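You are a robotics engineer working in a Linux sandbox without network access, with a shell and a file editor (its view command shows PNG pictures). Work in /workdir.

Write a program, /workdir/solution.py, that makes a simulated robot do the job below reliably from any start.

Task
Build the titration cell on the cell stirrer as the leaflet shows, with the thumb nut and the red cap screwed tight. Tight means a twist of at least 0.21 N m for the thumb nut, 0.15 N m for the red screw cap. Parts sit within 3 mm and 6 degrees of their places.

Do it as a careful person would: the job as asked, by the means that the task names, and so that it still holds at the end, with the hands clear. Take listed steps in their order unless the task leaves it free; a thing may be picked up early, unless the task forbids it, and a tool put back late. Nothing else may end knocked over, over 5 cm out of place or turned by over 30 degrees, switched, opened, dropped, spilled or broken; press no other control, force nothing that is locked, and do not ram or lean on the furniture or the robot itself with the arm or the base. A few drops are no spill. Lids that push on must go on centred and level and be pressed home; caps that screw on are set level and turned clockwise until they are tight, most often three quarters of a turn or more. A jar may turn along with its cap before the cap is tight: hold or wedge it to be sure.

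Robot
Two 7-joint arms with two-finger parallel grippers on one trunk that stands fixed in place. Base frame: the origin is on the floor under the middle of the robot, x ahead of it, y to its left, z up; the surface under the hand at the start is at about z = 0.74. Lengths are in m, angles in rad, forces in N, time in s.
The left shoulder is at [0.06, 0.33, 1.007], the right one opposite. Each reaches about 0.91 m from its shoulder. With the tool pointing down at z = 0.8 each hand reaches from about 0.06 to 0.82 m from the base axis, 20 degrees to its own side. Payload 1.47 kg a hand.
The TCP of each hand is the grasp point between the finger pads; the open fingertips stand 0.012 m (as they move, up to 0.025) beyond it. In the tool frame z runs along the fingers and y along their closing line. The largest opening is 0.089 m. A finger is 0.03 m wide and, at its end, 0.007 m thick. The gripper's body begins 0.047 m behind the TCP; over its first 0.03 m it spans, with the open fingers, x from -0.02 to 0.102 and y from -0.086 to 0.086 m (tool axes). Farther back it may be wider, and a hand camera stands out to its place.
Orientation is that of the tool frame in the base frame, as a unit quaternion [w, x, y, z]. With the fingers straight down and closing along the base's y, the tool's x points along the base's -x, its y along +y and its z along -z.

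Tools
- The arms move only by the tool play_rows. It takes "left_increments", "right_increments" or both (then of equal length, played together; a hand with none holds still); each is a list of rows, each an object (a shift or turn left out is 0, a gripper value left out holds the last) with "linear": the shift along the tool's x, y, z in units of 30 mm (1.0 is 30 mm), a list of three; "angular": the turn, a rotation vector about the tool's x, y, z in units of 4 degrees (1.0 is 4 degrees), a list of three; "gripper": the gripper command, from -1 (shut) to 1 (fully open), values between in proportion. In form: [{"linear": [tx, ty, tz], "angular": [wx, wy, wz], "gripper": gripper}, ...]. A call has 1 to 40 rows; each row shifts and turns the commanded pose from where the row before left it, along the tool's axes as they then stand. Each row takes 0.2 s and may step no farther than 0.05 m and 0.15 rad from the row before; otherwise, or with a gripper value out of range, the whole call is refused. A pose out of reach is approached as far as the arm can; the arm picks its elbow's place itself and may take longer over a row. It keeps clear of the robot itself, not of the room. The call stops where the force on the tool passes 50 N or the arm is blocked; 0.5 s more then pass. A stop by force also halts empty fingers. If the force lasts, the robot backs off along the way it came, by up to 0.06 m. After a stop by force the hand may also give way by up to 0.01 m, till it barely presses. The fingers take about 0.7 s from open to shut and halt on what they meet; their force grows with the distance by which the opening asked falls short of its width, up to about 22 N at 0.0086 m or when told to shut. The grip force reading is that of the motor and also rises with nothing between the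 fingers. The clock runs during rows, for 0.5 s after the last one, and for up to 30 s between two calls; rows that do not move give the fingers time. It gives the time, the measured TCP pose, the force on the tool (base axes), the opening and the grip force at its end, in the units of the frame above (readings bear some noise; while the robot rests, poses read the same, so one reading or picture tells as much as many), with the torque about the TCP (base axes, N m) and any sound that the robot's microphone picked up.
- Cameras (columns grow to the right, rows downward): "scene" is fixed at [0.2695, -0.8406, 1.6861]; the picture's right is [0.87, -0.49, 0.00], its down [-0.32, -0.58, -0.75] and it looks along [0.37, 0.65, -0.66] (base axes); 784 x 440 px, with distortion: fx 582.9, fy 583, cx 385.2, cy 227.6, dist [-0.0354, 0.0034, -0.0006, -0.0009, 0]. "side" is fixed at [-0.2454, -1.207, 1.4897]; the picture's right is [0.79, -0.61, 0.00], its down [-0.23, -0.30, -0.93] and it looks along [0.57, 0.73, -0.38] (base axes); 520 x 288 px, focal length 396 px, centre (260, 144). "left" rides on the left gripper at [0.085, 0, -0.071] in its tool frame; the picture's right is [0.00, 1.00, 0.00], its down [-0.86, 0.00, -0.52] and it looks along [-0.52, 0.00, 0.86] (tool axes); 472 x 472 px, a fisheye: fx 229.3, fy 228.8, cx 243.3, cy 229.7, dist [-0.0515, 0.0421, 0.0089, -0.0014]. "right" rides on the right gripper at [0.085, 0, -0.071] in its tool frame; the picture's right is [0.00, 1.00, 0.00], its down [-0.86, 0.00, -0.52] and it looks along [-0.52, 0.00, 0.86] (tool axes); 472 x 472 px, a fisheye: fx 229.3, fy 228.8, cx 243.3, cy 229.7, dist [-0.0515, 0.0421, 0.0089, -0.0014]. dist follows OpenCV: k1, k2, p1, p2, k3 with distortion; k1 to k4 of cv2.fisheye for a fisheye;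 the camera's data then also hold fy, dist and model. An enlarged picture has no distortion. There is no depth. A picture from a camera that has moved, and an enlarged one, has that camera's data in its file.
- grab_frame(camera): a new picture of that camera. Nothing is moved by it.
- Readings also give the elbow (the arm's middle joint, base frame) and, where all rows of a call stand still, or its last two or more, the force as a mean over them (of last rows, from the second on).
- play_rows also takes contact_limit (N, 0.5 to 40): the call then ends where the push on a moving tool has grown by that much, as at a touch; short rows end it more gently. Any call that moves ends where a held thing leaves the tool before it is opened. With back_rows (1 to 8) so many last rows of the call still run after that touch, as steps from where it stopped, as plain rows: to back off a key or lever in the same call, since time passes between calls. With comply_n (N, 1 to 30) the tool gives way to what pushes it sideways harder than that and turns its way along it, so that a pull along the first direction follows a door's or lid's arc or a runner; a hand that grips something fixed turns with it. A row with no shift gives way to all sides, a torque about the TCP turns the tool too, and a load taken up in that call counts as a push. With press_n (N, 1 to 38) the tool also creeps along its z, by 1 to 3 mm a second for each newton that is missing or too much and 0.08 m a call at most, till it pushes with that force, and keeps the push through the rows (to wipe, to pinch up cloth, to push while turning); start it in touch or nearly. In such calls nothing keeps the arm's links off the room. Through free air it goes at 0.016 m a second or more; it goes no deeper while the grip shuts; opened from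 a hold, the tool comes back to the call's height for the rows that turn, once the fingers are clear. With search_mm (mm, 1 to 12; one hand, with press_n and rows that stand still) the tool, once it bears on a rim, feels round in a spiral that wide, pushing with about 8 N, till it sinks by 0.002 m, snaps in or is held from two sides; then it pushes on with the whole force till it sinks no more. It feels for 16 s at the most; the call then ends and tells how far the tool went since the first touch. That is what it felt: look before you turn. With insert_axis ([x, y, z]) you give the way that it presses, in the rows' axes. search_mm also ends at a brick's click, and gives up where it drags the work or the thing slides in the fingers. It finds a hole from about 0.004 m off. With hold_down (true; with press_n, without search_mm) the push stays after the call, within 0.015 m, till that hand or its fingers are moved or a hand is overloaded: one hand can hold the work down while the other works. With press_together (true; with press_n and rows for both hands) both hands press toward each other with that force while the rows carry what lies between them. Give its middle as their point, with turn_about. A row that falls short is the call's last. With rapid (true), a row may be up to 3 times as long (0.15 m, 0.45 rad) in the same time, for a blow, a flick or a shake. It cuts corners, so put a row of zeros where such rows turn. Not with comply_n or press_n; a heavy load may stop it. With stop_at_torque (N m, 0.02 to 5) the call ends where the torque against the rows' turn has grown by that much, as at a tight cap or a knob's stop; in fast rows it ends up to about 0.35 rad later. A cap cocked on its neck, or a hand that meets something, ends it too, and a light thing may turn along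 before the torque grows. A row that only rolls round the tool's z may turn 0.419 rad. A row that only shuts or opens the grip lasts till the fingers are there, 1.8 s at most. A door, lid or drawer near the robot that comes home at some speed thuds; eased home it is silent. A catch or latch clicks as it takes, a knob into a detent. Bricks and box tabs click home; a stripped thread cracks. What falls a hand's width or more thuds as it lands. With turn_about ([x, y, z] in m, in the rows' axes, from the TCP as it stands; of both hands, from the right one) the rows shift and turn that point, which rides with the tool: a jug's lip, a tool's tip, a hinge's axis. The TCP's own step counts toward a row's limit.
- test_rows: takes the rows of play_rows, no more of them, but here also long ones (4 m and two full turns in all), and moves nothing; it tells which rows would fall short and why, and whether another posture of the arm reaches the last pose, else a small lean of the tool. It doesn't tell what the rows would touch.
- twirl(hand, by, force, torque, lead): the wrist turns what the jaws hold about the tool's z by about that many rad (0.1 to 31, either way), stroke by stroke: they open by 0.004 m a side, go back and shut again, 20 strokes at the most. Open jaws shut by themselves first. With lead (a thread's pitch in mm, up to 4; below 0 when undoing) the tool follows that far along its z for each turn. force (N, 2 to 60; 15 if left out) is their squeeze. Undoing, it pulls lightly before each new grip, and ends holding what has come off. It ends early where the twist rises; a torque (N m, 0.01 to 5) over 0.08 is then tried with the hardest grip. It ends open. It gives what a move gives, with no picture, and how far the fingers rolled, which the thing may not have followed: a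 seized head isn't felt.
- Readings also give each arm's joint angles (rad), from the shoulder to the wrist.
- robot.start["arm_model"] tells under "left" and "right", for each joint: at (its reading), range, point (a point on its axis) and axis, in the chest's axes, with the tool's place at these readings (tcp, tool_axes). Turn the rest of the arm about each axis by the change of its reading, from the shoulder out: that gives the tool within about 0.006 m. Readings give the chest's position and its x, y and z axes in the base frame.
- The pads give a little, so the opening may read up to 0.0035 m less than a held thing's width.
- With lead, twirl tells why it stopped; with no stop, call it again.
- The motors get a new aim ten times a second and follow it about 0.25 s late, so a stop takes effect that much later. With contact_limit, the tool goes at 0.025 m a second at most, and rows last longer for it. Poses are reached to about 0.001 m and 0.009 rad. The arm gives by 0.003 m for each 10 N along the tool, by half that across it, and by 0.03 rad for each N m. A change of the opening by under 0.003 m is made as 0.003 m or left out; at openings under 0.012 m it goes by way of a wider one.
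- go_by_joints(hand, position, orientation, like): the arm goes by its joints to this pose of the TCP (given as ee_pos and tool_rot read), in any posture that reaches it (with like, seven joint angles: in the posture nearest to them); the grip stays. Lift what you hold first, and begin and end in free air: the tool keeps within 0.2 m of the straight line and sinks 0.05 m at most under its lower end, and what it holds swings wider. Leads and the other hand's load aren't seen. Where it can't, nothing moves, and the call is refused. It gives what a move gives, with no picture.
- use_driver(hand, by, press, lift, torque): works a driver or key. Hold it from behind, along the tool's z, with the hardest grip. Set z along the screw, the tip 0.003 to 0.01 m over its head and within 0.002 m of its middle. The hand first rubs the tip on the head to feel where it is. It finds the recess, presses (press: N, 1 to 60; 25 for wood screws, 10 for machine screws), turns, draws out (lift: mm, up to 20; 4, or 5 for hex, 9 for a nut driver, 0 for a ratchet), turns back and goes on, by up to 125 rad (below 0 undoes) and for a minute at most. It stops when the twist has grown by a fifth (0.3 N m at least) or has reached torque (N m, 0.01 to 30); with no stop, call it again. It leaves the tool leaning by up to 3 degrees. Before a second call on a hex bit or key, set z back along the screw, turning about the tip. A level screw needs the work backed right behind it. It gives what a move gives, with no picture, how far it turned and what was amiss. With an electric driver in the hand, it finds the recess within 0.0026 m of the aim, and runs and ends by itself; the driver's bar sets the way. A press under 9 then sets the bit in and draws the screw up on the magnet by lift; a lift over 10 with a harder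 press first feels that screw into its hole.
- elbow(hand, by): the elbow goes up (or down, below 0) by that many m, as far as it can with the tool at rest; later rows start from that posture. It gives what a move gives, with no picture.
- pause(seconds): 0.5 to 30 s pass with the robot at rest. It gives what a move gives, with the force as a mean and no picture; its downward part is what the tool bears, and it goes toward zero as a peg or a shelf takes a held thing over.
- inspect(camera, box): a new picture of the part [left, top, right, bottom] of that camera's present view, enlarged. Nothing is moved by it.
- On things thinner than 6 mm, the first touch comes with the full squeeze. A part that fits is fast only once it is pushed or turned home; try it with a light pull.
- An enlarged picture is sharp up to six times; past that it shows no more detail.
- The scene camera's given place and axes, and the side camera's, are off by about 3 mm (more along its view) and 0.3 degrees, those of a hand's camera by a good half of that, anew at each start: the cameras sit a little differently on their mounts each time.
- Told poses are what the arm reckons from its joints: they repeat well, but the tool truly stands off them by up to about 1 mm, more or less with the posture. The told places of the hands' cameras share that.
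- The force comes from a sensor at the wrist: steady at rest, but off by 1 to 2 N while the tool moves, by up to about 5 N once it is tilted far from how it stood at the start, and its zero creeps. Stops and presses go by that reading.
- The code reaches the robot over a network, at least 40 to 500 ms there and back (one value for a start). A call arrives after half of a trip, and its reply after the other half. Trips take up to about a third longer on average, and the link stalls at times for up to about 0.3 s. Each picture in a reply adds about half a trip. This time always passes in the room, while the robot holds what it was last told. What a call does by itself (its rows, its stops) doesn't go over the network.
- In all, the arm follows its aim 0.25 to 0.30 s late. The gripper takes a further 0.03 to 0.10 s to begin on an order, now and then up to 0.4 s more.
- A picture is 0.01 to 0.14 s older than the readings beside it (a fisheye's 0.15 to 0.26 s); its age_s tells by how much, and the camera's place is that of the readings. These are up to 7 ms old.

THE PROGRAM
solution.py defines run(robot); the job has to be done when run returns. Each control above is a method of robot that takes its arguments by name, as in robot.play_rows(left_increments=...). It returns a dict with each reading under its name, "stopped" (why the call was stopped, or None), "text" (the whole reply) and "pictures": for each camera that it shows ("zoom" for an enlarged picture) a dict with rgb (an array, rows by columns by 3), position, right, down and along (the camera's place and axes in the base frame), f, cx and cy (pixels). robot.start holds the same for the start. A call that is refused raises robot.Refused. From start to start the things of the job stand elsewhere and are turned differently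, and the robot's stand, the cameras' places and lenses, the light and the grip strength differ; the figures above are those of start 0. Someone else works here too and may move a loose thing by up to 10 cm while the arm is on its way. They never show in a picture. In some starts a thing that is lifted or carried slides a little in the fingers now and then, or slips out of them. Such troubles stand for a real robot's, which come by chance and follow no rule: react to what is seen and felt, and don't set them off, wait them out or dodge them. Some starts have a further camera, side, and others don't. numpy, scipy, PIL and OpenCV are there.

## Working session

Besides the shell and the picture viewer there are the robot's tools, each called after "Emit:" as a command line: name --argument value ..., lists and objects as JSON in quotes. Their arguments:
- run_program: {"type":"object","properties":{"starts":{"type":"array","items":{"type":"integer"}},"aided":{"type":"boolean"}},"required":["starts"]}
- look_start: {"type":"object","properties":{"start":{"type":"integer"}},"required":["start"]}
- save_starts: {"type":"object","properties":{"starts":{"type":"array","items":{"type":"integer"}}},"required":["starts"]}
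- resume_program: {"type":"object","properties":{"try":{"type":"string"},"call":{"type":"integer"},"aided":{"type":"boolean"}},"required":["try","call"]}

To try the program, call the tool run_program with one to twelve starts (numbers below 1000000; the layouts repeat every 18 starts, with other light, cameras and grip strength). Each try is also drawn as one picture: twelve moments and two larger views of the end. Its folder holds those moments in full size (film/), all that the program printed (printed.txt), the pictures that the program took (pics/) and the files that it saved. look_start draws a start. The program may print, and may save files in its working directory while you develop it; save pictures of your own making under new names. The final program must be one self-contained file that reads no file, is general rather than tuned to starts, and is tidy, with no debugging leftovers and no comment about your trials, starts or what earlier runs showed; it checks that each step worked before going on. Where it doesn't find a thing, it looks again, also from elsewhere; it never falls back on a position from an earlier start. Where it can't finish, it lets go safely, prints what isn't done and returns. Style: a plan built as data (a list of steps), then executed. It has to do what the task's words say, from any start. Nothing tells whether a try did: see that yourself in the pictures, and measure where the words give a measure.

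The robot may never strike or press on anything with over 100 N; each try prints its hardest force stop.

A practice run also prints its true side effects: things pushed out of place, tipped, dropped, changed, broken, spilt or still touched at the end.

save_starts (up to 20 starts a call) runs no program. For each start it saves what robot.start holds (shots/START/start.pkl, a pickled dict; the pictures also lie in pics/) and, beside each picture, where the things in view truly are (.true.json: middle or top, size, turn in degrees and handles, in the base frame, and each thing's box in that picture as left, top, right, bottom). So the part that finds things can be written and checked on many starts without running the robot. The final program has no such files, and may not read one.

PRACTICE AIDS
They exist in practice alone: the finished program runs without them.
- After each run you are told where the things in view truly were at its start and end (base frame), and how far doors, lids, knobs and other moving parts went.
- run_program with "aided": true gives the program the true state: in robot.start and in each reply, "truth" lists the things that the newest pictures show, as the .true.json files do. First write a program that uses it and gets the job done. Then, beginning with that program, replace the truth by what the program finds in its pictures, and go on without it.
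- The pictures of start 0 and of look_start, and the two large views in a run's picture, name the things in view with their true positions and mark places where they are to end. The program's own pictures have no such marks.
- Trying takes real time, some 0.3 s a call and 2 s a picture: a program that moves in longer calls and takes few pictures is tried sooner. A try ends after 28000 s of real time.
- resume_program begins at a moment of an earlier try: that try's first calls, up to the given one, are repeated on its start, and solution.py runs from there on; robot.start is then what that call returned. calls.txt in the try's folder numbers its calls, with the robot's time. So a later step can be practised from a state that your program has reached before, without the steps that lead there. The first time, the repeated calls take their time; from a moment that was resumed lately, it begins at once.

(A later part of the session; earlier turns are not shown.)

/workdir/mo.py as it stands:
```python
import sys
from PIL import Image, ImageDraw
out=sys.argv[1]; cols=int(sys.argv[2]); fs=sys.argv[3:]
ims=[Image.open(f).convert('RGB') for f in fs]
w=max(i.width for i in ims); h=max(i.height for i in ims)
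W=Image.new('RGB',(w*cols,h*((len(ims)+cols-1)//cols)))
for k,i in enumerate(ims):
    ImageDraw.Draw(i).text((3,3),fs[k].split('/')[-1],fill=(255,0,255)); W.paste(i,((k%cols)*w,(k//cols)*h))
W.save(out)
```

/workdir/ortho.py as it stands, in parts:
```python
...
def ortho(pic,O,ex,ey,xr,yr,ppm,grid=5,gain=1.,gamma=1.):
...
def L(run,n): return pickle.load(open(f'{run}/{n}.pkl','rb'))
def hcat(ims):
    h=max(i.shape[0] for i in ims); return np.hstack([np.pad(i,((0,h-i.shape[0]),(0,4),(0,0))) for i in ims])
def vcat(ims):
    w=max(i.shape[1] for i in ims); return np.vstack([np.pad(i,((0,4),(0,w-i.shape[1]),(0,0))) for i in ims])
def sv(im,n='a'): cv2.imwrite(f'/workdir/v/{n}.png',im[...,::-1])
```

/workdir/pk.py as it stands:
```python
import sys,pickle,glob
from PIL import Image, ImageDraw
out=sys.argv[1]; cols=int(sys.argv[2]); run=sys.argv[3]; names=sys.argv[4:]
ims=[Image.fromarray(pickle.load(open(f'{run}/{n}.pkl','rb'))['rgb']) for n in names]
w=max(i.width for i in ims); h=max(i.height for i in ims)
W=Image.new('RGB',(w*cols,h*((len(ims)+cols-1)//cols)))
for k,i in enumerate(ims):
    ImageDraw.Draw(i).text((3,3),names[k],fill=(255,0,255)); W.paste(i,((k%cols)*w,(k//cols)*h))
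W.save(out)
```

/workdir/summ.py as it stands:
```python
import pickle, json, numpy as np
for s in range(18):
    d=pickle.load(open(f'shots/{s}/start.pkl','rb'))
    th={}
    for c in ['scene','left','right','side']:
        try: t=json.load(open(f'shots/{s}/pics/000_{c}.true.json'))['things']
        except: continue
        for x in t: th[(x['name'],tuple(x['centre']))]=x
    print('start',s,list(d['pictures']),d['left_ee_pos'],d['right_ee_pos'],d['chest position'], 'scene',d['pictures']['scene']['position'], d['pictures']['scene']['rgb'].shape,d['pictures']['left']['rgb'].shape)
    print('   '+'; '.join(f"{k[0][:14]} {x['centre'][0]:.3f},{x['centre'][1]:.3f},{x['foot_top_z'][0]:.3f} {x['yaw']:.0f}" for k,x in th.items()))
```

```bash
cd /workdir
grep -E "refused|stopped|grip 0 " runs/006_start11/printed.txt; python3 pk.py v/b.png 4 runs/006_start11 st0 st1 st2 st3 body_side body_own body_under lid_top lid_obl lid_own lid_under lid_side2 nut_own nut_under disc_own disc_under
```

```text
refused it found no way there; nothing moved
  stopped: stopped in row 9 (left hand): the arm was blocked (forearm on something outside); the commanded pose is now the measured one
left joints [0.45 0.2  1.08] err [ 22.9 -48.9 -20.5] [0.955, -0.585, -0.342, 2.59, -1.408, 0.712, -1.372] stopped (left hand): the arm was blocked (forearm on something outside); the commanded pose is now the measured one t 14.8
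left grip 0 -> 0.0757 27.4
left grip 0 -> 0.0864 28.1
  stopped: stopped in row 6 (left hand): the arm was blocked (forearm on something outside); the commanded pose is now the measured one
left grip 0 -> 0.0275 27.7
left grip 0 -> 0.0201 28.4Traceback (most recent call last):
  File "/workdir/pk.py", line 4, in <module>
    ims=[Image.fromarray(pickle.load(open(f'{run}/{n}.pkl','rb'))['rgb']) for n in names]
                                     ~~~~^^^^^^^^^^^^^^^^^^^^^^^
FileNotFoundError: [Errno 2] No such file or directory: 'runs/006_start11/st0.pkl'
```

View /workdir/v/b.png

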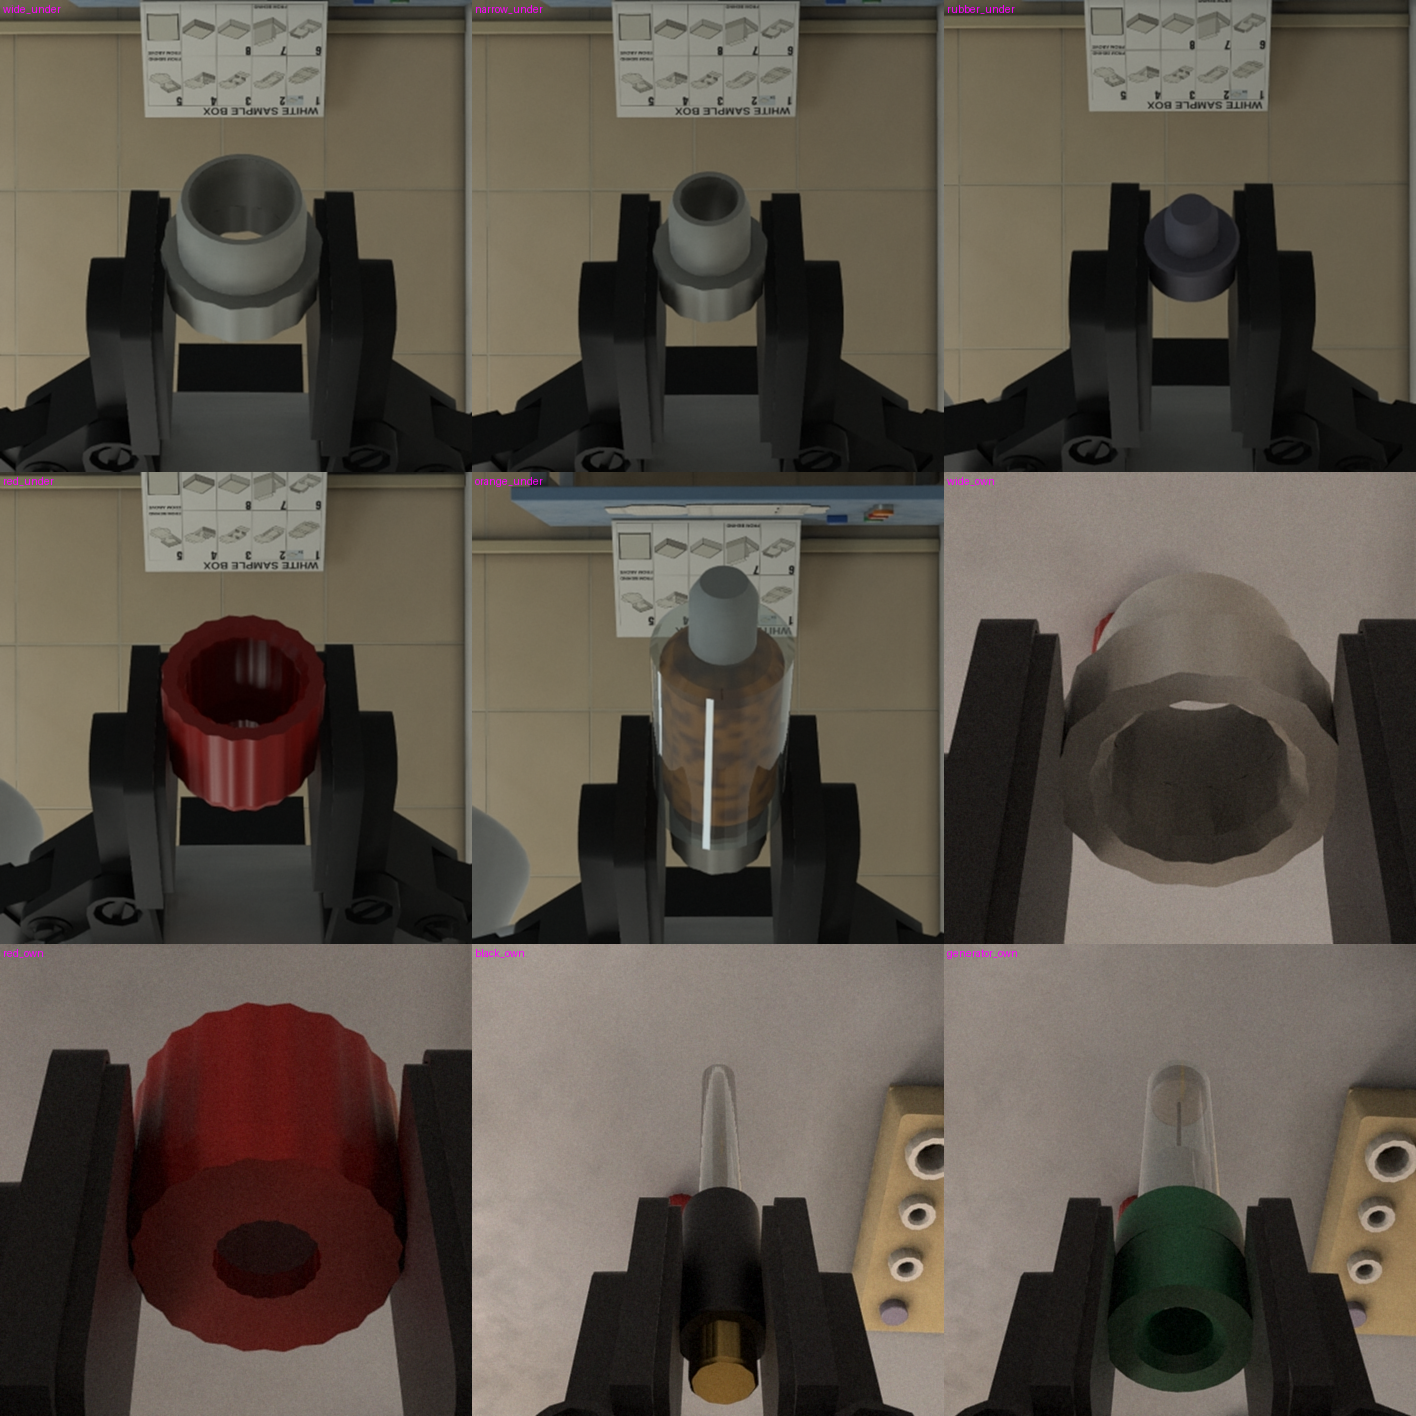

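```bash
cd /workdir; ls runs/006_start11/*.pkl | xargs -n1 basename | tr '\n' ' '; head -22 runs/006_start11/printed.txt | cut -c1-220; grep -B3 -A2 "row 6" runs/006_start11/printed.txt;  python3 pk.py v/b.png 4 runs/006_start11 st1 st2 st3 body_side body_own body_under lid_top lid_obl lid_own lid_under lid_side2 lid_side nut_own nut_under disc_own disc_under
```

```text
body_own.pkl body_side.pkl body_under.pkl disc_own.pkl disc_side.pkl disc_under.pkl lid_obl.pkl lid_own.pkl lid_side.pkl lid_side2.pkl lid_top.pkl lid_under.pkl nut_own.pkl nut_side.pkl nut_under.pkl st1.pkl st2.pkl st3.pkl right move [ 0.4  -0.38  1.08] err [-0.6  0.   0. ] 0.36 F [-0.2, 0.2, 0.0] w 0.0887 0.2 t 1.7
left move [0.45 0.1  1.08] err [-0.4 -0.8 -0.1] 0.11 F [0.1, 0.1, -0.2] w 0.0887 0.1 t 3.3
refused it found no way there; nothing moved
left joints [ 0.5068 -0.0181  0.8842] err [-0.2 -0.4 -0.5] [0.84, 0.229, -0.113, 2.154, -0.908, 0.469, -1.635] None t 5.7
left joints [ 0.5393 -0.0826  0.9544] err [ 0.8 -0.1  0.5] [0.995, 0.293, -0.155, 1.955, -1.321, 0.639, -1.251] None t 7.7
left joints [ 0.4858 -0.0826  0.8862] err [-0.4 -0.3 -0.3] [1.103, 0.342, -0.14, 2.094, -1.587, 0.75, -0.86] None t 9.6
  stopped: stopped in row 9 (left hand): the arm was blocked (forearm on something outside); the commanded pose is now the measured one
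left move [0.45 0.2  1.08] err [  5.4 -61.1 -42.7] 1.12 F [0.3, 0.1, -0.1] w 0.0887 0.0 t 13.4
left joints [0.45 0.2  1.08] err [ 22.9 -48.9 -20.5] [0.955, -0.585, -0.342, 2.59, -1.408, 0.712, -1.372] stopped (left hand): the arm was blocked (forearm on something outside); the commanded pose is now the measured on
right joints [ 0.45   -0.0553  1.0462] err [ 0.4 -0.3  0.2] [0.272, -0.197, -0.031, 2.3, 1.178, 1.114, 1.194] None t 20.2
glass cell body
left move [0.555 0.12  1.   ] err [ 0.6 -0.1  0.6] 0.16 F [-0.1, 0.0, 0.5] w 0.0887 0.1 t 23.6
left move [0.555 0.12  0.857] err [-0.2  0.8 -0.2] 0.14 F [0.1, 0.2, -0.3] w 0.0887 0.1 t 25.3
left move [0.555 0.12  0.832] err [-0.5  0.  -0.3] 0.14 F [0.3, 0.0, 0.3] w 0.0887 0.1 t 27.2
left grip 0 -> 0.0757 27.4
left move [0.555 0.12  0.862] err [ 0.5  0.6 -0.2] 0.14 F [0.0, -0.1, -1.5] w 0.0757 27.7 t 30.6
left move [0.555 0.12  1.   ] err [-1.4  0.4 -0.1] 0.3 F [0.1, 0.1, -1.4] w 0.0757 27.5 t 32.2
left move [0.45 0.08 1.05] err [-0.6 -0.4 -1.2] 0.28 F [-0.1, -0.1, -1.6] w 0.0757 27.8 t 33.9
left move [0.45 0.08 1.05] err [1.4 0.2 0.4] 0.17 F [-0.4, -0.1, -1.5] w 0.0757 27.8 t 37.0
left move [0.555 0.12  1.   ] err [0.2 0.4 0.7] 0.16 F [-0.1, 0.2, -1.1] w 0.0757 27.5 t 39.7
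left move [0.555 0.12  0.862] err [-1.2  0.1 -1. ] 0.32 F [0.0, 0.2, -1.9] w 0.0757 28.0 t 41.4
left move [0.555  0.12   0.8325] err [ 0.  -0.8  1. ] 0.36 F [-0.1, -0.2, -1.4] w 0.0757 27.2 t 43.4
left move [0.5376 0.2998 0.7911] err [0.8 0.5 0.1] 0.34 F [0.0, 0.0, -1.0] w 0.0864 27.7 t 61.6
left move [0.5376 0.2998 1.    ] err [-1.1  0.7 -0.6] 0.16 F [-0.1, 0.1, -0.8] w 0.0864 28.0 t 63.6
left move [0.45 0.08 1.05] err [-0.3 -0.2  2.1] 0.18 F [0.4, -0.1, -1.1] w 0.0864 27.3 t 66.0
  stopped: stopped in row 6 (left hand): the arm was blocked (forearm on something outside); the commanded pose is now the measured one
left move [0.45 0.08 1.05] err [-0.7 -0.7 -0.7] 21.6 F [0.4, 0.0, -0.7] w 0.0864 27.9 t 69.7
left move [0.45 0.08 1.05] err [0.  0.7 0. ] 0.28 F [0.1, -0.2, -0.8] w 0.0864 27.9 t 73.6
```

View /workdir/v/b.png

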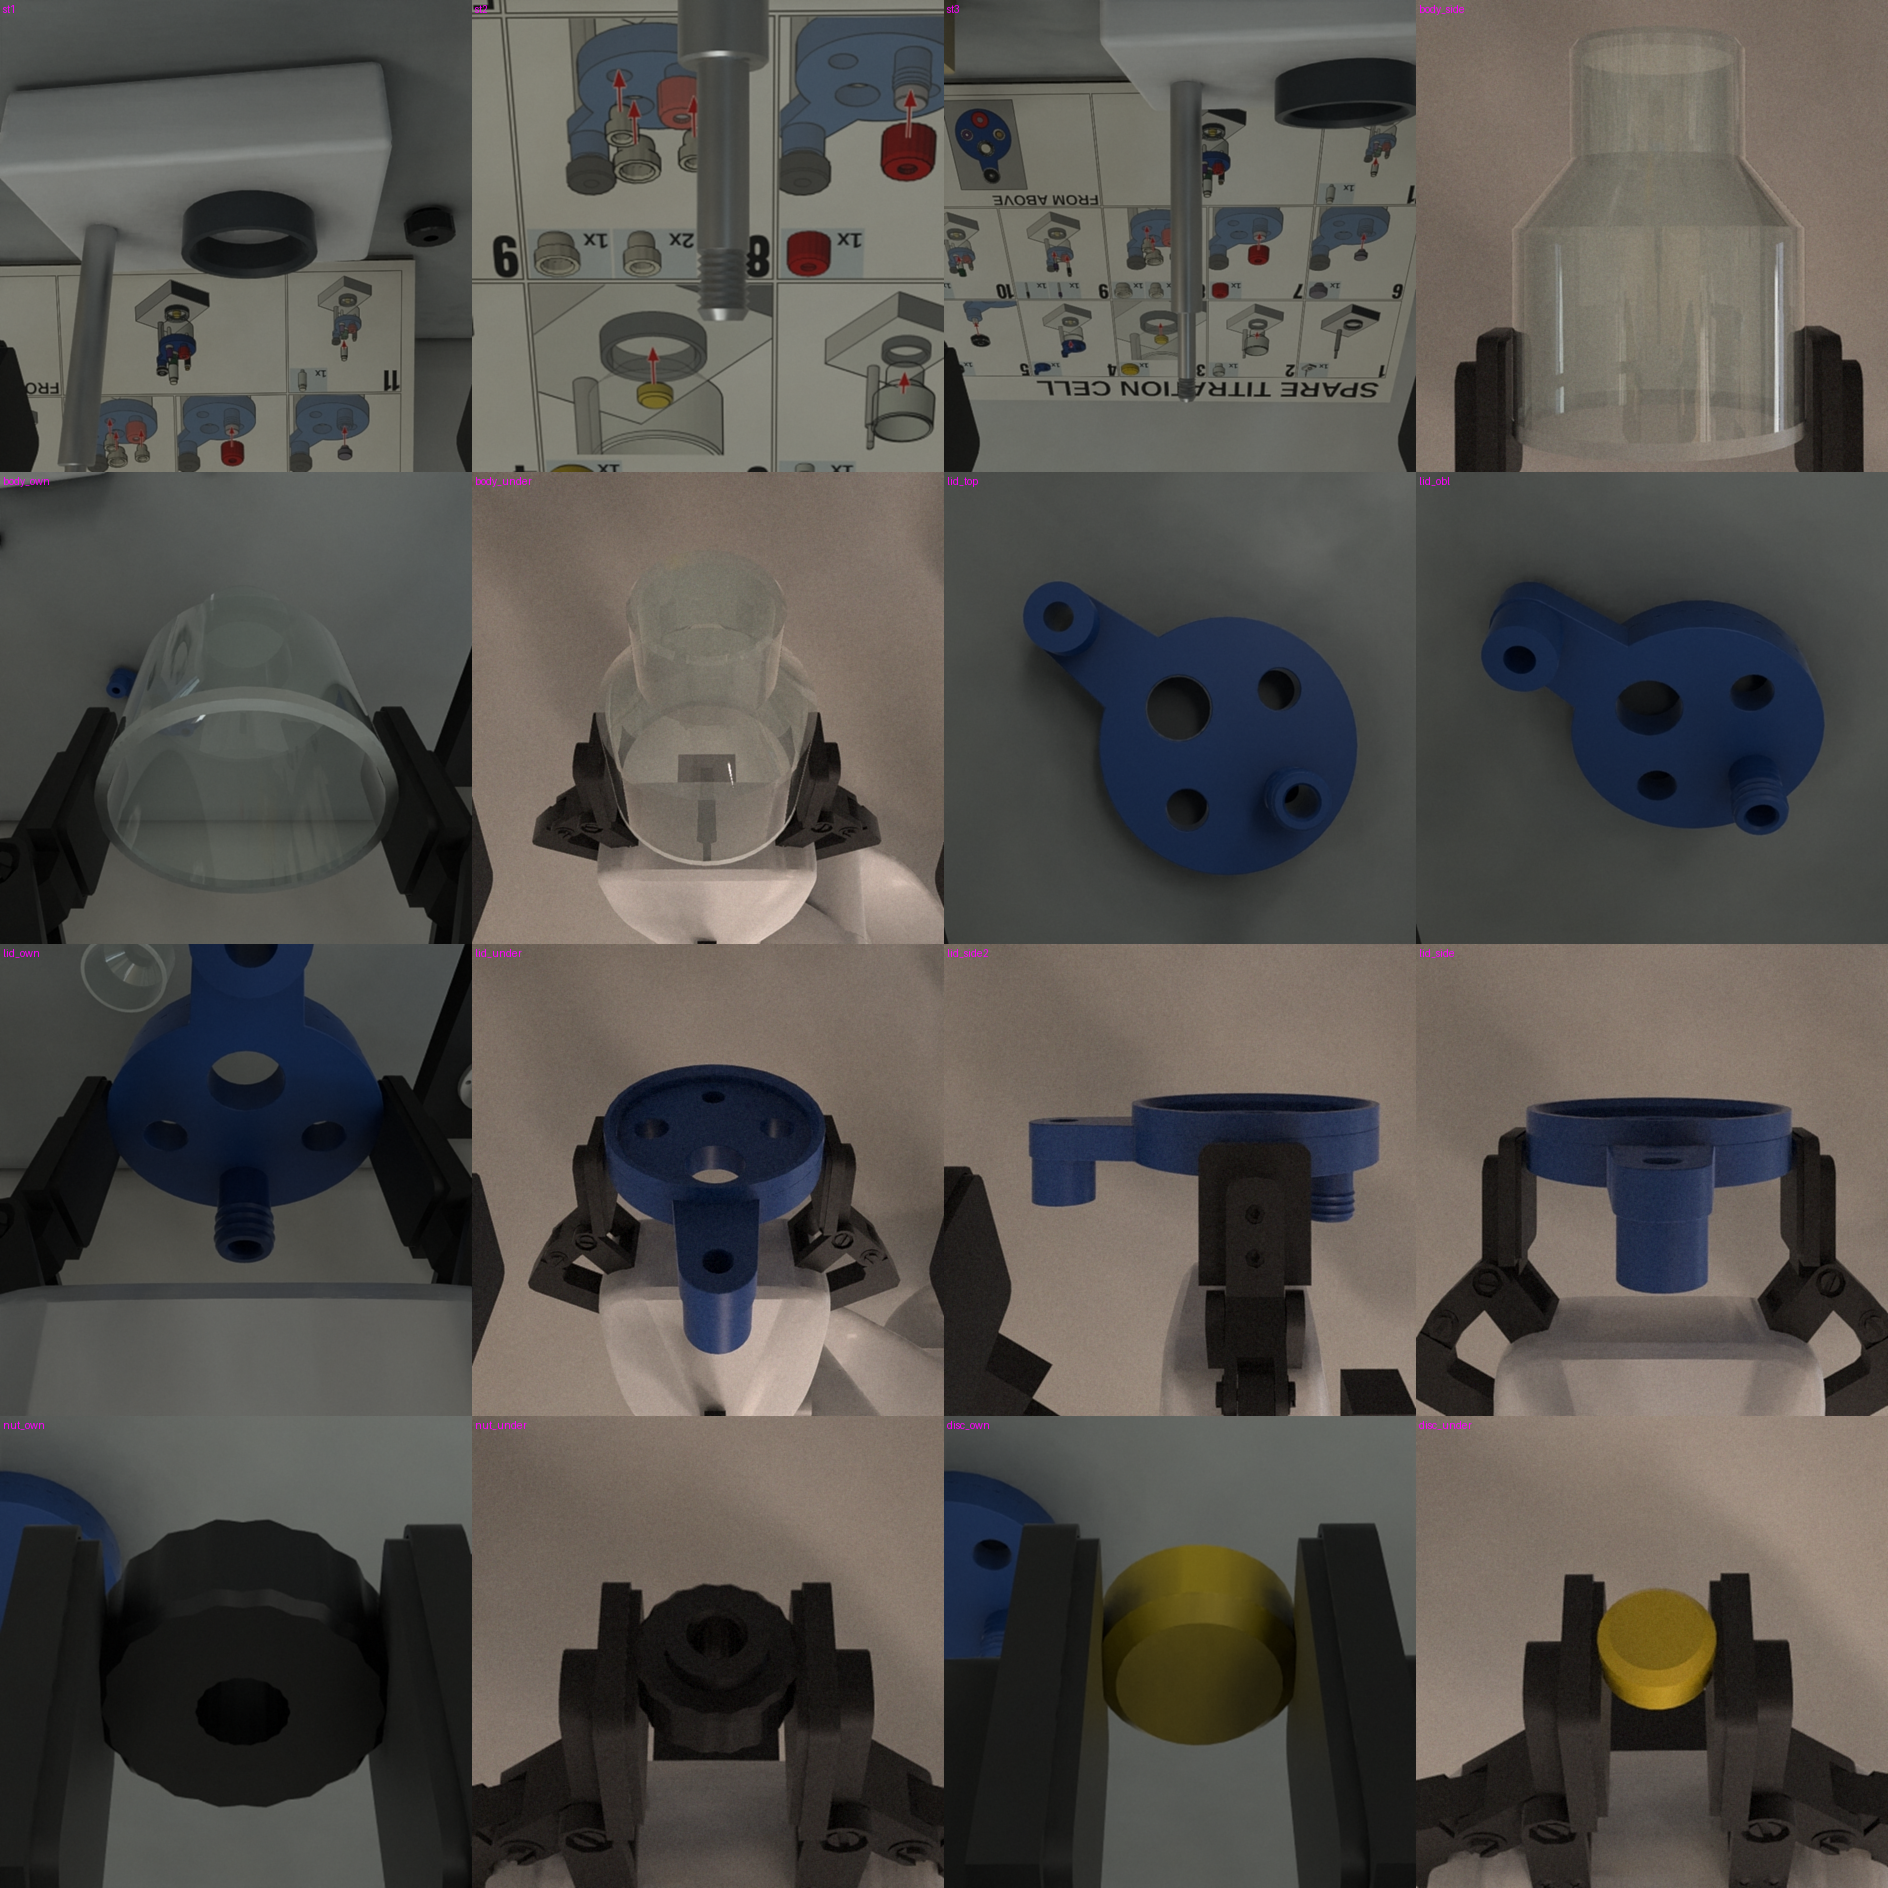

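```bash
cd /workdir; cat > t.py <<'EOF'
from ortho import *
run='runs/006_start11'; O=np.array([0.45,0.08,1.025]); ez=np.array([0,0,1.]); ex=np.array([1.,0,0]); ey=np.array([0,1.,0])
def Rz(a): return np.array([[np.cos(a),-np.sin(a),0],[np.sin(a),np.cos(a),0],[0,0,1]])
S=np.array([0.625,-0.033,0.74]); R=Rz(np.radians(-173)); post=S+R@[0,0.05,0]
r1=[ortho(L(run,'body_side'),O,ex,ez,(-45,45),(-75,45),5,5,1.2,1),ortho(L(run,'lid_side2'),O,ex,ez,(-48,88),(-10,50),6,5,1.5,.7)]
r2=[ortho(L(run,'st3'),post,-ey,ez,(-100,20),(20,190),3.5,5,1.8,.8),ortho(L(run,'st2'),post,-ey,ez,(-15,15),(135,190),10,5,1.8,.8),ortho(L(run,'nut_side'),O,ex,ez,(-18,18),(-10,20),9,5,2,.5),ortho(L(run,'disc_side'),O,ex,ez,(-18,18),(-10,20),9,5,1.3,.7)]
sv(vcat([hcat(r1),hcat(r2)]),'a')
EOF
python3 t.py; ls runs/006_start11/film; python3 mo.py v/b.png 2 runs/006_start11/film/01* runs/006_start11/film/05*  shots/11/pics/000_side.png shots/2/pics/000_side.png
```

```text
00_0s.png
01_13s.png
02_25s.png
03_37s.png
04_49s.png
05_60s.png
06_79s.png
07_91s.png
08_104s.png
09_116s.png
10_129s.png
11_143s.png
```

View /workdir/v/a.png

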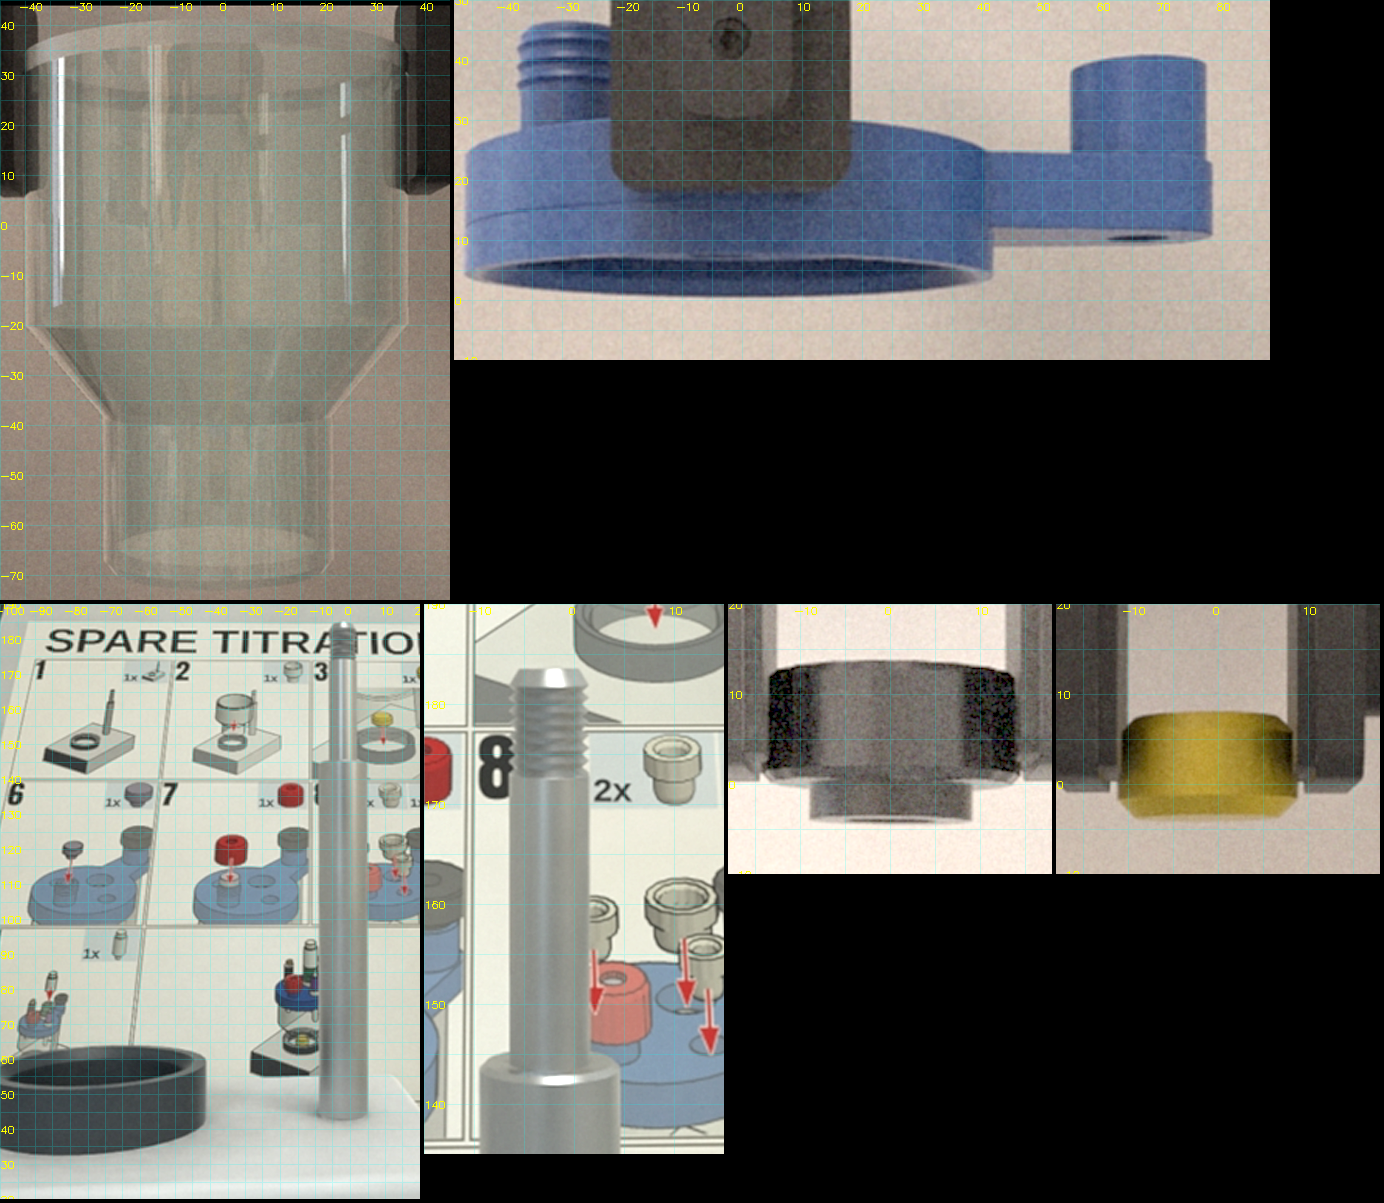

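View /workdir/v/b.png

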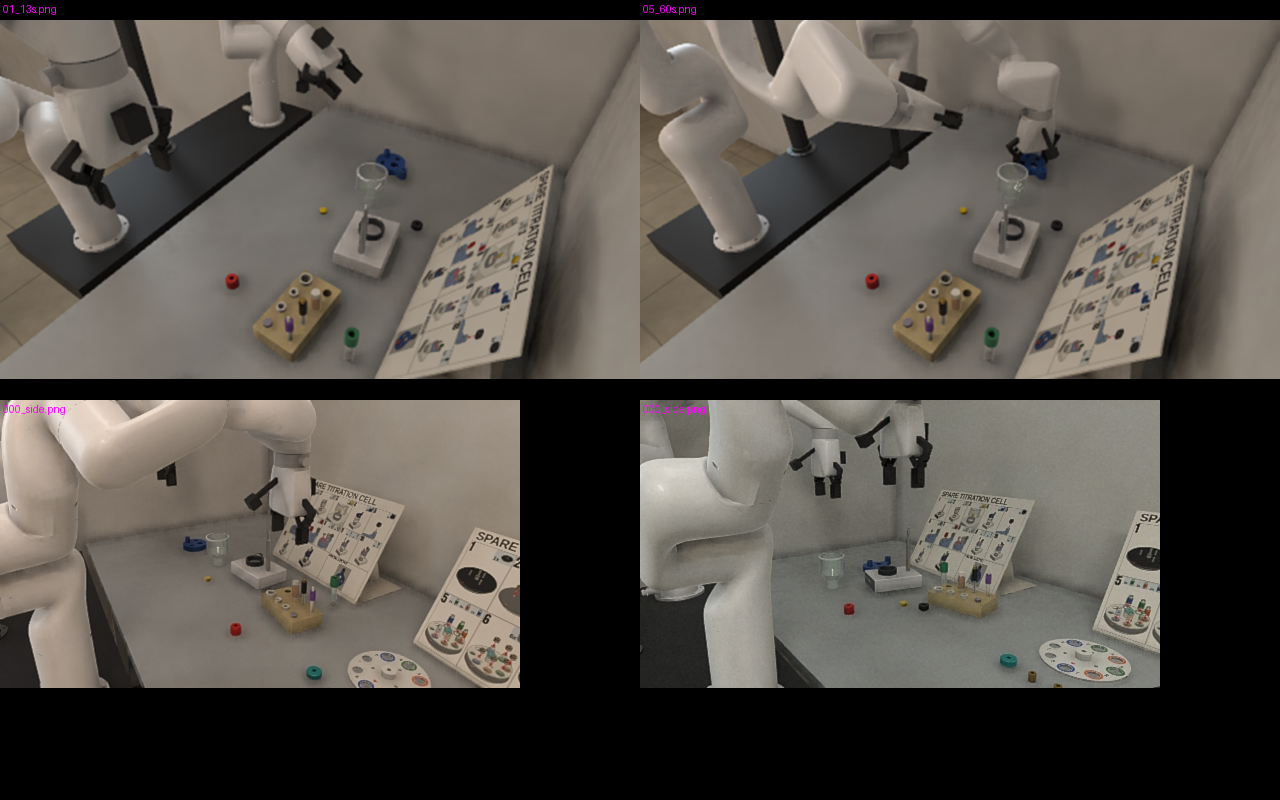

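```bash
cd /workdir
cat > t.py <<'EOF'
from ortho import *
ims=[]
for s in [0,2,4,6,8,10,11,12,13,15,16,17]:
    d=pickle.load(open(f'shots/{s}/start.pkl','rb'))
    im=ortho(d['pictures']['scene'],np.array([0,0,0.74]),np.array([0,-1.,0]),np.array([1.,0,0]),(-700,500),(150,1100),0.38,50,1.2,.8)
    ims.append(im)
sv(vcat([hcat(ims[i:i+3]) for i in range(0,12,3)]))
EOF
python3 t.py
```

```text
(no output)
```

View /workdir/v/a.png

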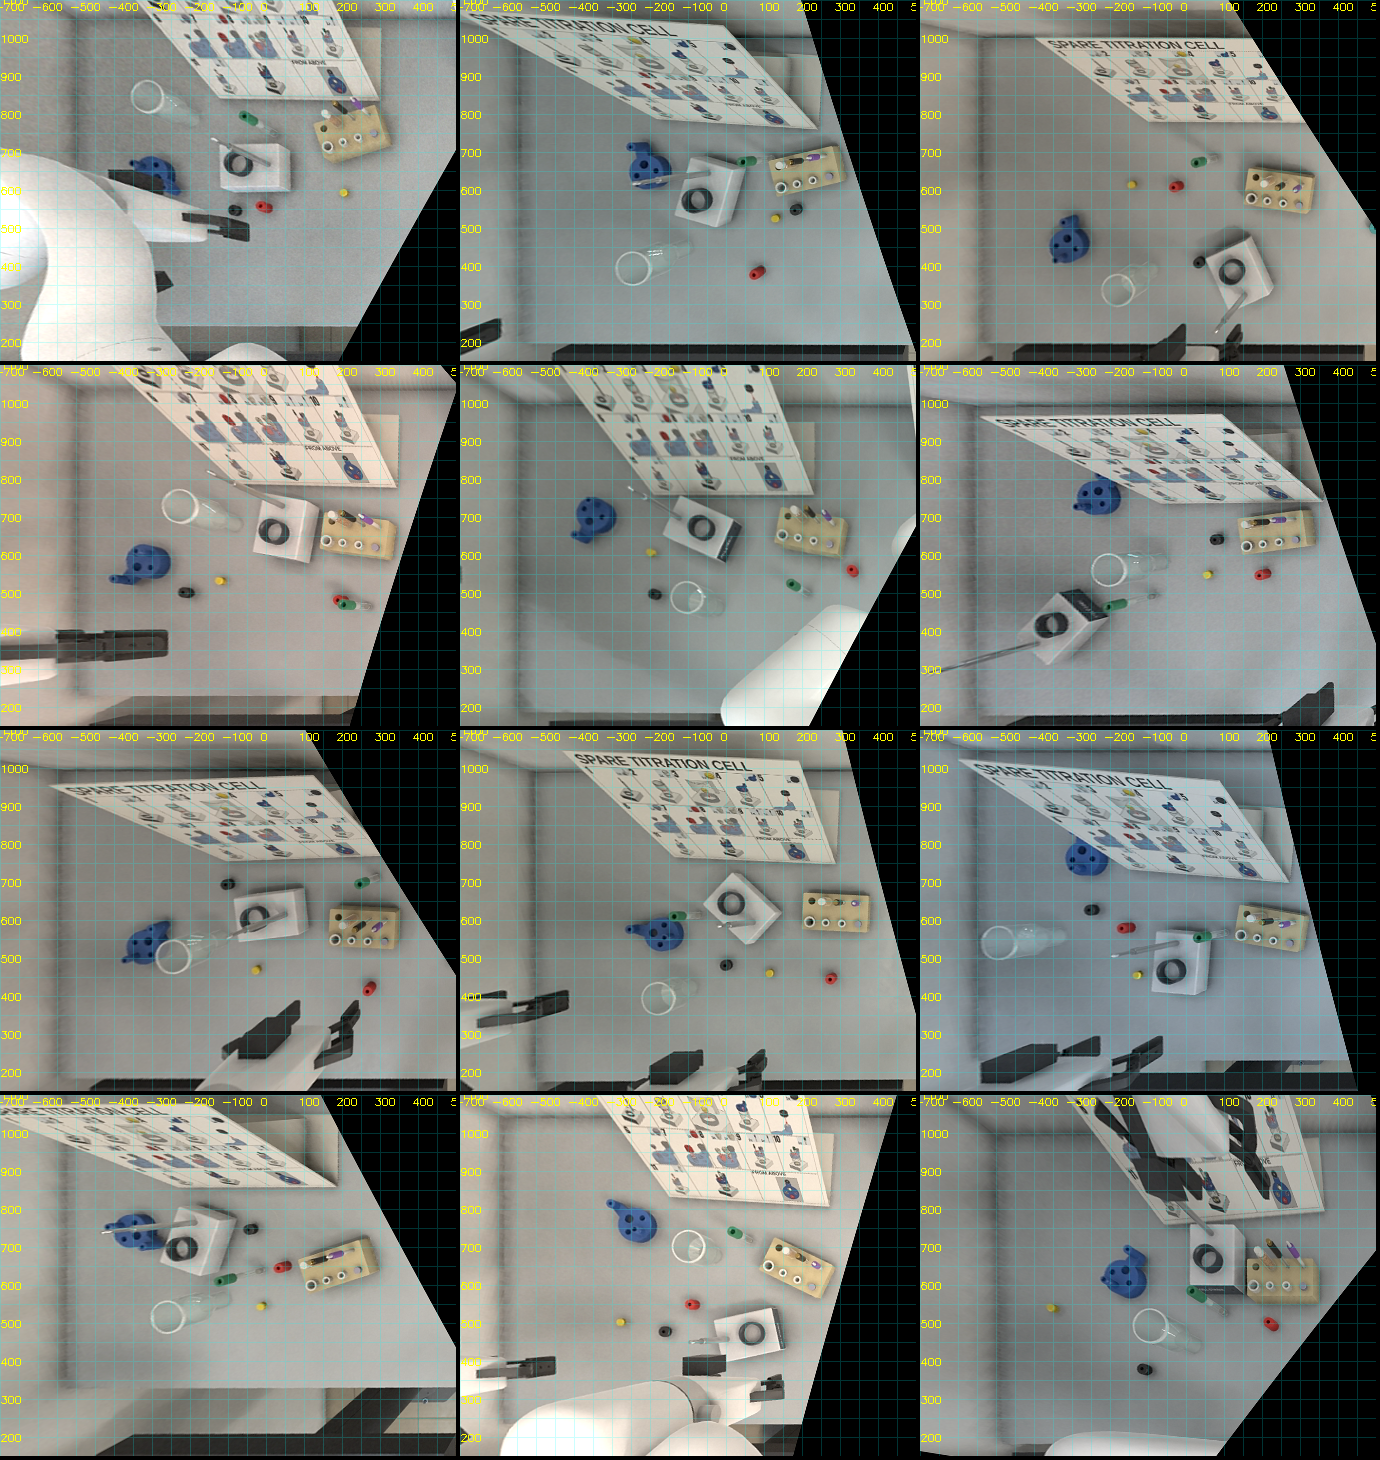

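Emit:
save_starts --starts '[18,19,20,21,22,23,24,25,26,27,28,29,30,31,32,33,34,35]'

```text
shots/18: start.pkl, pics/000_scene.true.json, pics/000_right.true.json, pics/000_left.true.json, pics/000_side.true.json
shots/19: start.pkl, pics/000_scene.true.json, pics/000_right.true.json, pics/000_left.true.json, pics/000_side.true.json
shots/20: start.pkl, pics/000_scene.true.json, pics/000_right.true.json, pics/000_left.true.json, pics/000_side.true.json
shots/21: start.pkl, pics/000_scene.true.json, pics/000_right.true.json, pics/000_left.true.json, pics/000_side.true.json
shots/22: start.pkl, pics/000_scene.true.json, pics/000_right.true.json, pics/000_left.true.json, pics/000_side.true.json
shots/23: start.pkl, pics/000_scene.true.json, pics/000_right.true.json, pics/000_left.true.json, pics/000_side.true.json
shots/24: start.pkl, pics/000_scene.true.json, pics/000_right.true.json, pics/000_left.true.json, pics/000_side.true.json
shots/25: start.pkl, pics/000_scene.true.json, pics/000_right.true.json, pics/000_left.true.json, pics/000_side.true.json
shots/26: start.pkl, pics/000_scene.true.json, pics/000_right.true.json, pics/000_left.true.json, pics/000_side.true.json
shots/27: start.pkl, pics/000_scene.true.json, pics/000_right.true.json, pics/000_left.true.json, pics/000_side.true.json
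shots/28: start.pkl, pics/000_scene.true.json, pics/000_right.true.json, pics/000_left.true.json, pics/000_side.true.json
shots/29: start.pkl, pics/000_scene.true.json, pics/000_right.true.json, pics/000_left.true.json, pics/000_side.true.json
shots/30: start.pkl, pics/000_scene.true.json, pics/000_right.true.json, pics/000_left.true.json, pics/000_side.true.json
shots/31: start.pkl, pics/000_scene.true.json, pics/000_right.true.json, pics/000_left.true.json, pics/000_side.true.json
shots/32: start.pkl, pics/000_scene.true.json, pics/000_right.true.json, pics/000_left.true.json, pics/000_side.true.json
shots/33: start.pkl, pics/000_scene.true.json, pics/000_right.true.json, pics/000_left.true.json, pics/000_side.true.json
shots/34: start.pkl, pics/000_scene.true.json, pics/000_right.true.json, pics/000_left.true.json, pics/000_side.true.json
shots/35: start.pkl, pics/000_scene.true.json, pics/000_right.true.json, pics/000_left.true.json, pics/000_side.true.json
```

```bash
cd /workdir; sed -i 's/range(18)/[1,19,3,21,13,31,15,33]/' summ.py; python3 summ.py | cut -c1-420; cat > t.py <<'EOF'
from ortho import *
run='runs/006_start11'
def Rz(a): return np.array([[np.cos(a),-np.sin(a),0],[np.sin(a),np.cos(a),0],[0,0,1]])
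R=Rz(np.radians(-127)); O=np.array([0.552,0.289,0.74])+R@[0,-0.018,0]
r1=[ortho(L(run,'lid_top'),O+[0,0,z],R[:,0],R[:,1],(-50,50),(-50,85),6,5,2,.7) for z in (0.021,0.0385)]
sv(hcat(r1),'a')
EOF
python3 t.py
```

```text
start 1 ['scene', 'right', 'left', 'side'] [0.4354, 0.1578, 1.0418] [0.4044, -0.2258, 1.1057] [0.0001, -0.0003, 1.0068] scene [ 0.0604 -0.9237  1.6177] (440, 784, 3) (472, 472, 3)
   cell stirrer 0.660,-0.010,0.740 168; glass cell bod 0.456,0.172,0.740 -45; stirring disc 0.685,0.284,0.740 0; cell lid 0.597,0.150,0.740 -77; rubber septum 0.585,-0.275,0.767 -105; wide joint sle 0.617,-0.159,0.762 -105; narrow joint s 0.606,-0.198,0.762 -105; narrow joint s 0.596,-0.236,0.762 -105; generator elec 0.491,-0.212,0.740 41; orange drying  0.657,-0.211,0.762 -105; black indicato 0.646,-0.250,0.744 -105
start 19 ['scene', 'right', 'left', 'side'] [0.4351, 0.1565, 1.057] [0.4272, -0.1784, 1.0761] [-0.0, -0.0001, 1.0071] scene [ 0.2667 -0.703   1.4243] (440, 784, 3) (472, 472, 3)
   cell stirrer 0.660,-0.010,0.740 168; glass cell bod 0.456,0.172,0.740 -45; stirring disc 0.685,0.284,0.740 0; cell lid 0.597,0.150,0.740 -77; rubber septum 0.585,-0.275,0.767 -105; wide joint sle 0.617,-0.159,0.762 -105; narrow joint s 0.606,-0.198,0.762 -105; narrow joint s 0.596,-0.236,0.762 -105; generator elec 0.491,-0.212,0.740 41; orange drying  0.657,-0.211,0.762 -105; black indicato 0.646,-0.250,0.744 -105
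start 3 ['scene', 'right', 'left', 'side'] [0.4278, 0.1765, 1.0756] [0.3558, -0.6003, 1.0728] [-0.0, 0.0, 1.0068] scene [-0.0566 -0.7256  1.4118] (440, 784, 3) (472, 472, 3)
   cell stirrer 0.712,-0.020,0.740 -91; glass cell bod 0.624,0.164,0.740 -164; stirring disc 0.528,-0.098,0.740 179; cell lid 0.557,0.308,0.740 8; rubber septum 0.700,-0.291,0.767 -72; wide joint sle 0.664,-0.176,0.762 -72; narrow joint s 0.676,-0.215,0.762 -72; narrow joint s 0.688,-0.253,0.762 -72; generator elec 0.516,-0.038,0.740 20; orange drying  0.726,-0.199,0.762 -72; black indicato 0.738,-0.237,0.744 -72; ga
start 21 ['scene', 'right', 'left', 'side'] [0.4377, 0.1501, 1.0096] [0.3557, -0.6007, 1.042] [0.0002, 0.0001, 1.0068] scene [ 0.3355 -0.8942  1.4997] (440, 784, 3) (472, 472, 3)
   cell stirrer 0.712,-0.020,0.740 -91; glass cell bod 0.624,0.164,0.740 -164; stirring disc 0.528,-0.098,0.740 179; cell lid 0.557,0.308,0.740 8; rubber septum 0.700,-0.291,0.767 -72; wide joint sle 0.664,-0.176,0.762 -72; narrow joint s 0.676,-0.215,0.762 -72; narrow joint s 0.688,-0.253,0.762 -72; generator elec 0.516,-0.038,0.740 20; orange drying  0.726,-0.199,0.762 -72; black indicato 0.738,-0.237,0.744 -72; ga
start 13 ['scene', 'right', 'left', 'side'] [0.427, 0.1781, 1.069] [0.435, -0.1585, 1.0299] [-0.0001, -0.0, 1.007] scene [ 0.6637 -0.607   1.4274] (440, 784, 3) (472, 472, 3)
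   cell stirrer 0.502,-0.011,0.740 -95; glass cell bod 0.563,0.330,0.740 27; stirring disc 0.463,0.118,0.740 -43; cell lid 0.782,0.247,0.740 -87; rubber septum 0.550,-0.292,0.767 -100; wide joint sle 0.571,-0.174,0.762 -100; narrow joint s 0.564,-0.213,0.762 -100; narrow joint s 0.557,-0.253,0.762 -100; generator elec 0.572,-0.108,0.740 62; orange drying  0.615,-0.222,0.762 -100; black indicato 0.608,-0.261,0.744 -10
start 31 ['scene', 'right', 'left', 'side'] [0.4967, 0.2415, 1.0042] [0.3545, -0.6013, 1.0816] [0.0001, 0.0002, 1.0073] scene [-0.033  -0.7489  1.4322] (440, 784, 3) (472, 472, 3)
   cell stirrer 0.502,-0.011,0.740 -95; glass cell bod 0.563,0.330,0.740 27; stirring disc 0.463,0.118,0.740 -43; cell lid 0.782,0.247,0.740 -87; rubber septum 0.550,-0.292,0.767 -100; wide joint sle 0.571,-0.174,0.762 -100; narrow joint s 0.564,-0.213,0.762 -100; narrow joint s 0.557,-0.253,0.762 -100; generator elec 0.572,-0.108,0.740 62; orange drying  0.615,-0.222,0.762 -100; black indicato 0.608,-0.261,0.744 -10
start 15 ['scene', 'right', 'left', 'side'] [0.3614, 0.1505, 1.0896] [0.373, -0.5801, 1.0746] [-0.0001, 0.0001, 1.0071] scene [ 0.8781 -0.8777  1.5133] (440, 784, 3) (472, 472, 3)
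   cell stirrer 0.734,0.158,0.740 -109; glass cell bod 0.571,0.126,0.740 130; stirring disc 0.555,0.015,0.740 -60; cell lid 0.747,0.328,0.740 147; rubber septum 0.659,-0.266,0.767 -72; wide joint sle 0.622,-0.152,0.762 -72; narrow joint s 0.634,-0.190,0.762 -72; narrow joint s 0.647,-0.228,0.762 -72; generator elec 0.649,0.019,0.740 33; orange drying  0.684,-0.174,0.762 -72; black indicato 0.696,-0.213,0.744 -72; gas
start 33 ['scene', 'right', 'left', 'side'] [0.4276, 0.1764, 1.0444] [0.3731, -0.5798, 1.069] [0.0001, 0.0001, 1.007] scene [ 0.187  -0.6001  1.6961] (440, 784, 3) (472, 472, 3)
   cell stirrer 0.734,0.158,0.740 -109; glass cell bod 0.571,0.126,0.740 130; stirring disc 0.555,0.015,0.740 -60; cell lid 0.747,0.328,0.740 147; rubber septum 0.659,-0.266,0.767 -72; wide joint sle 0.622,-0.152,0.762 -72; narrow joint s 0.634,-0.190,0.762 -72; narrow joint s 0.647,-0.228,0.762 -72; generator elec 0.649,0.019,0.740 33; orange drying  0.684,-0.174,0.762 -72; black indicato 0.696,-0.213,0.744 -72; gas
```

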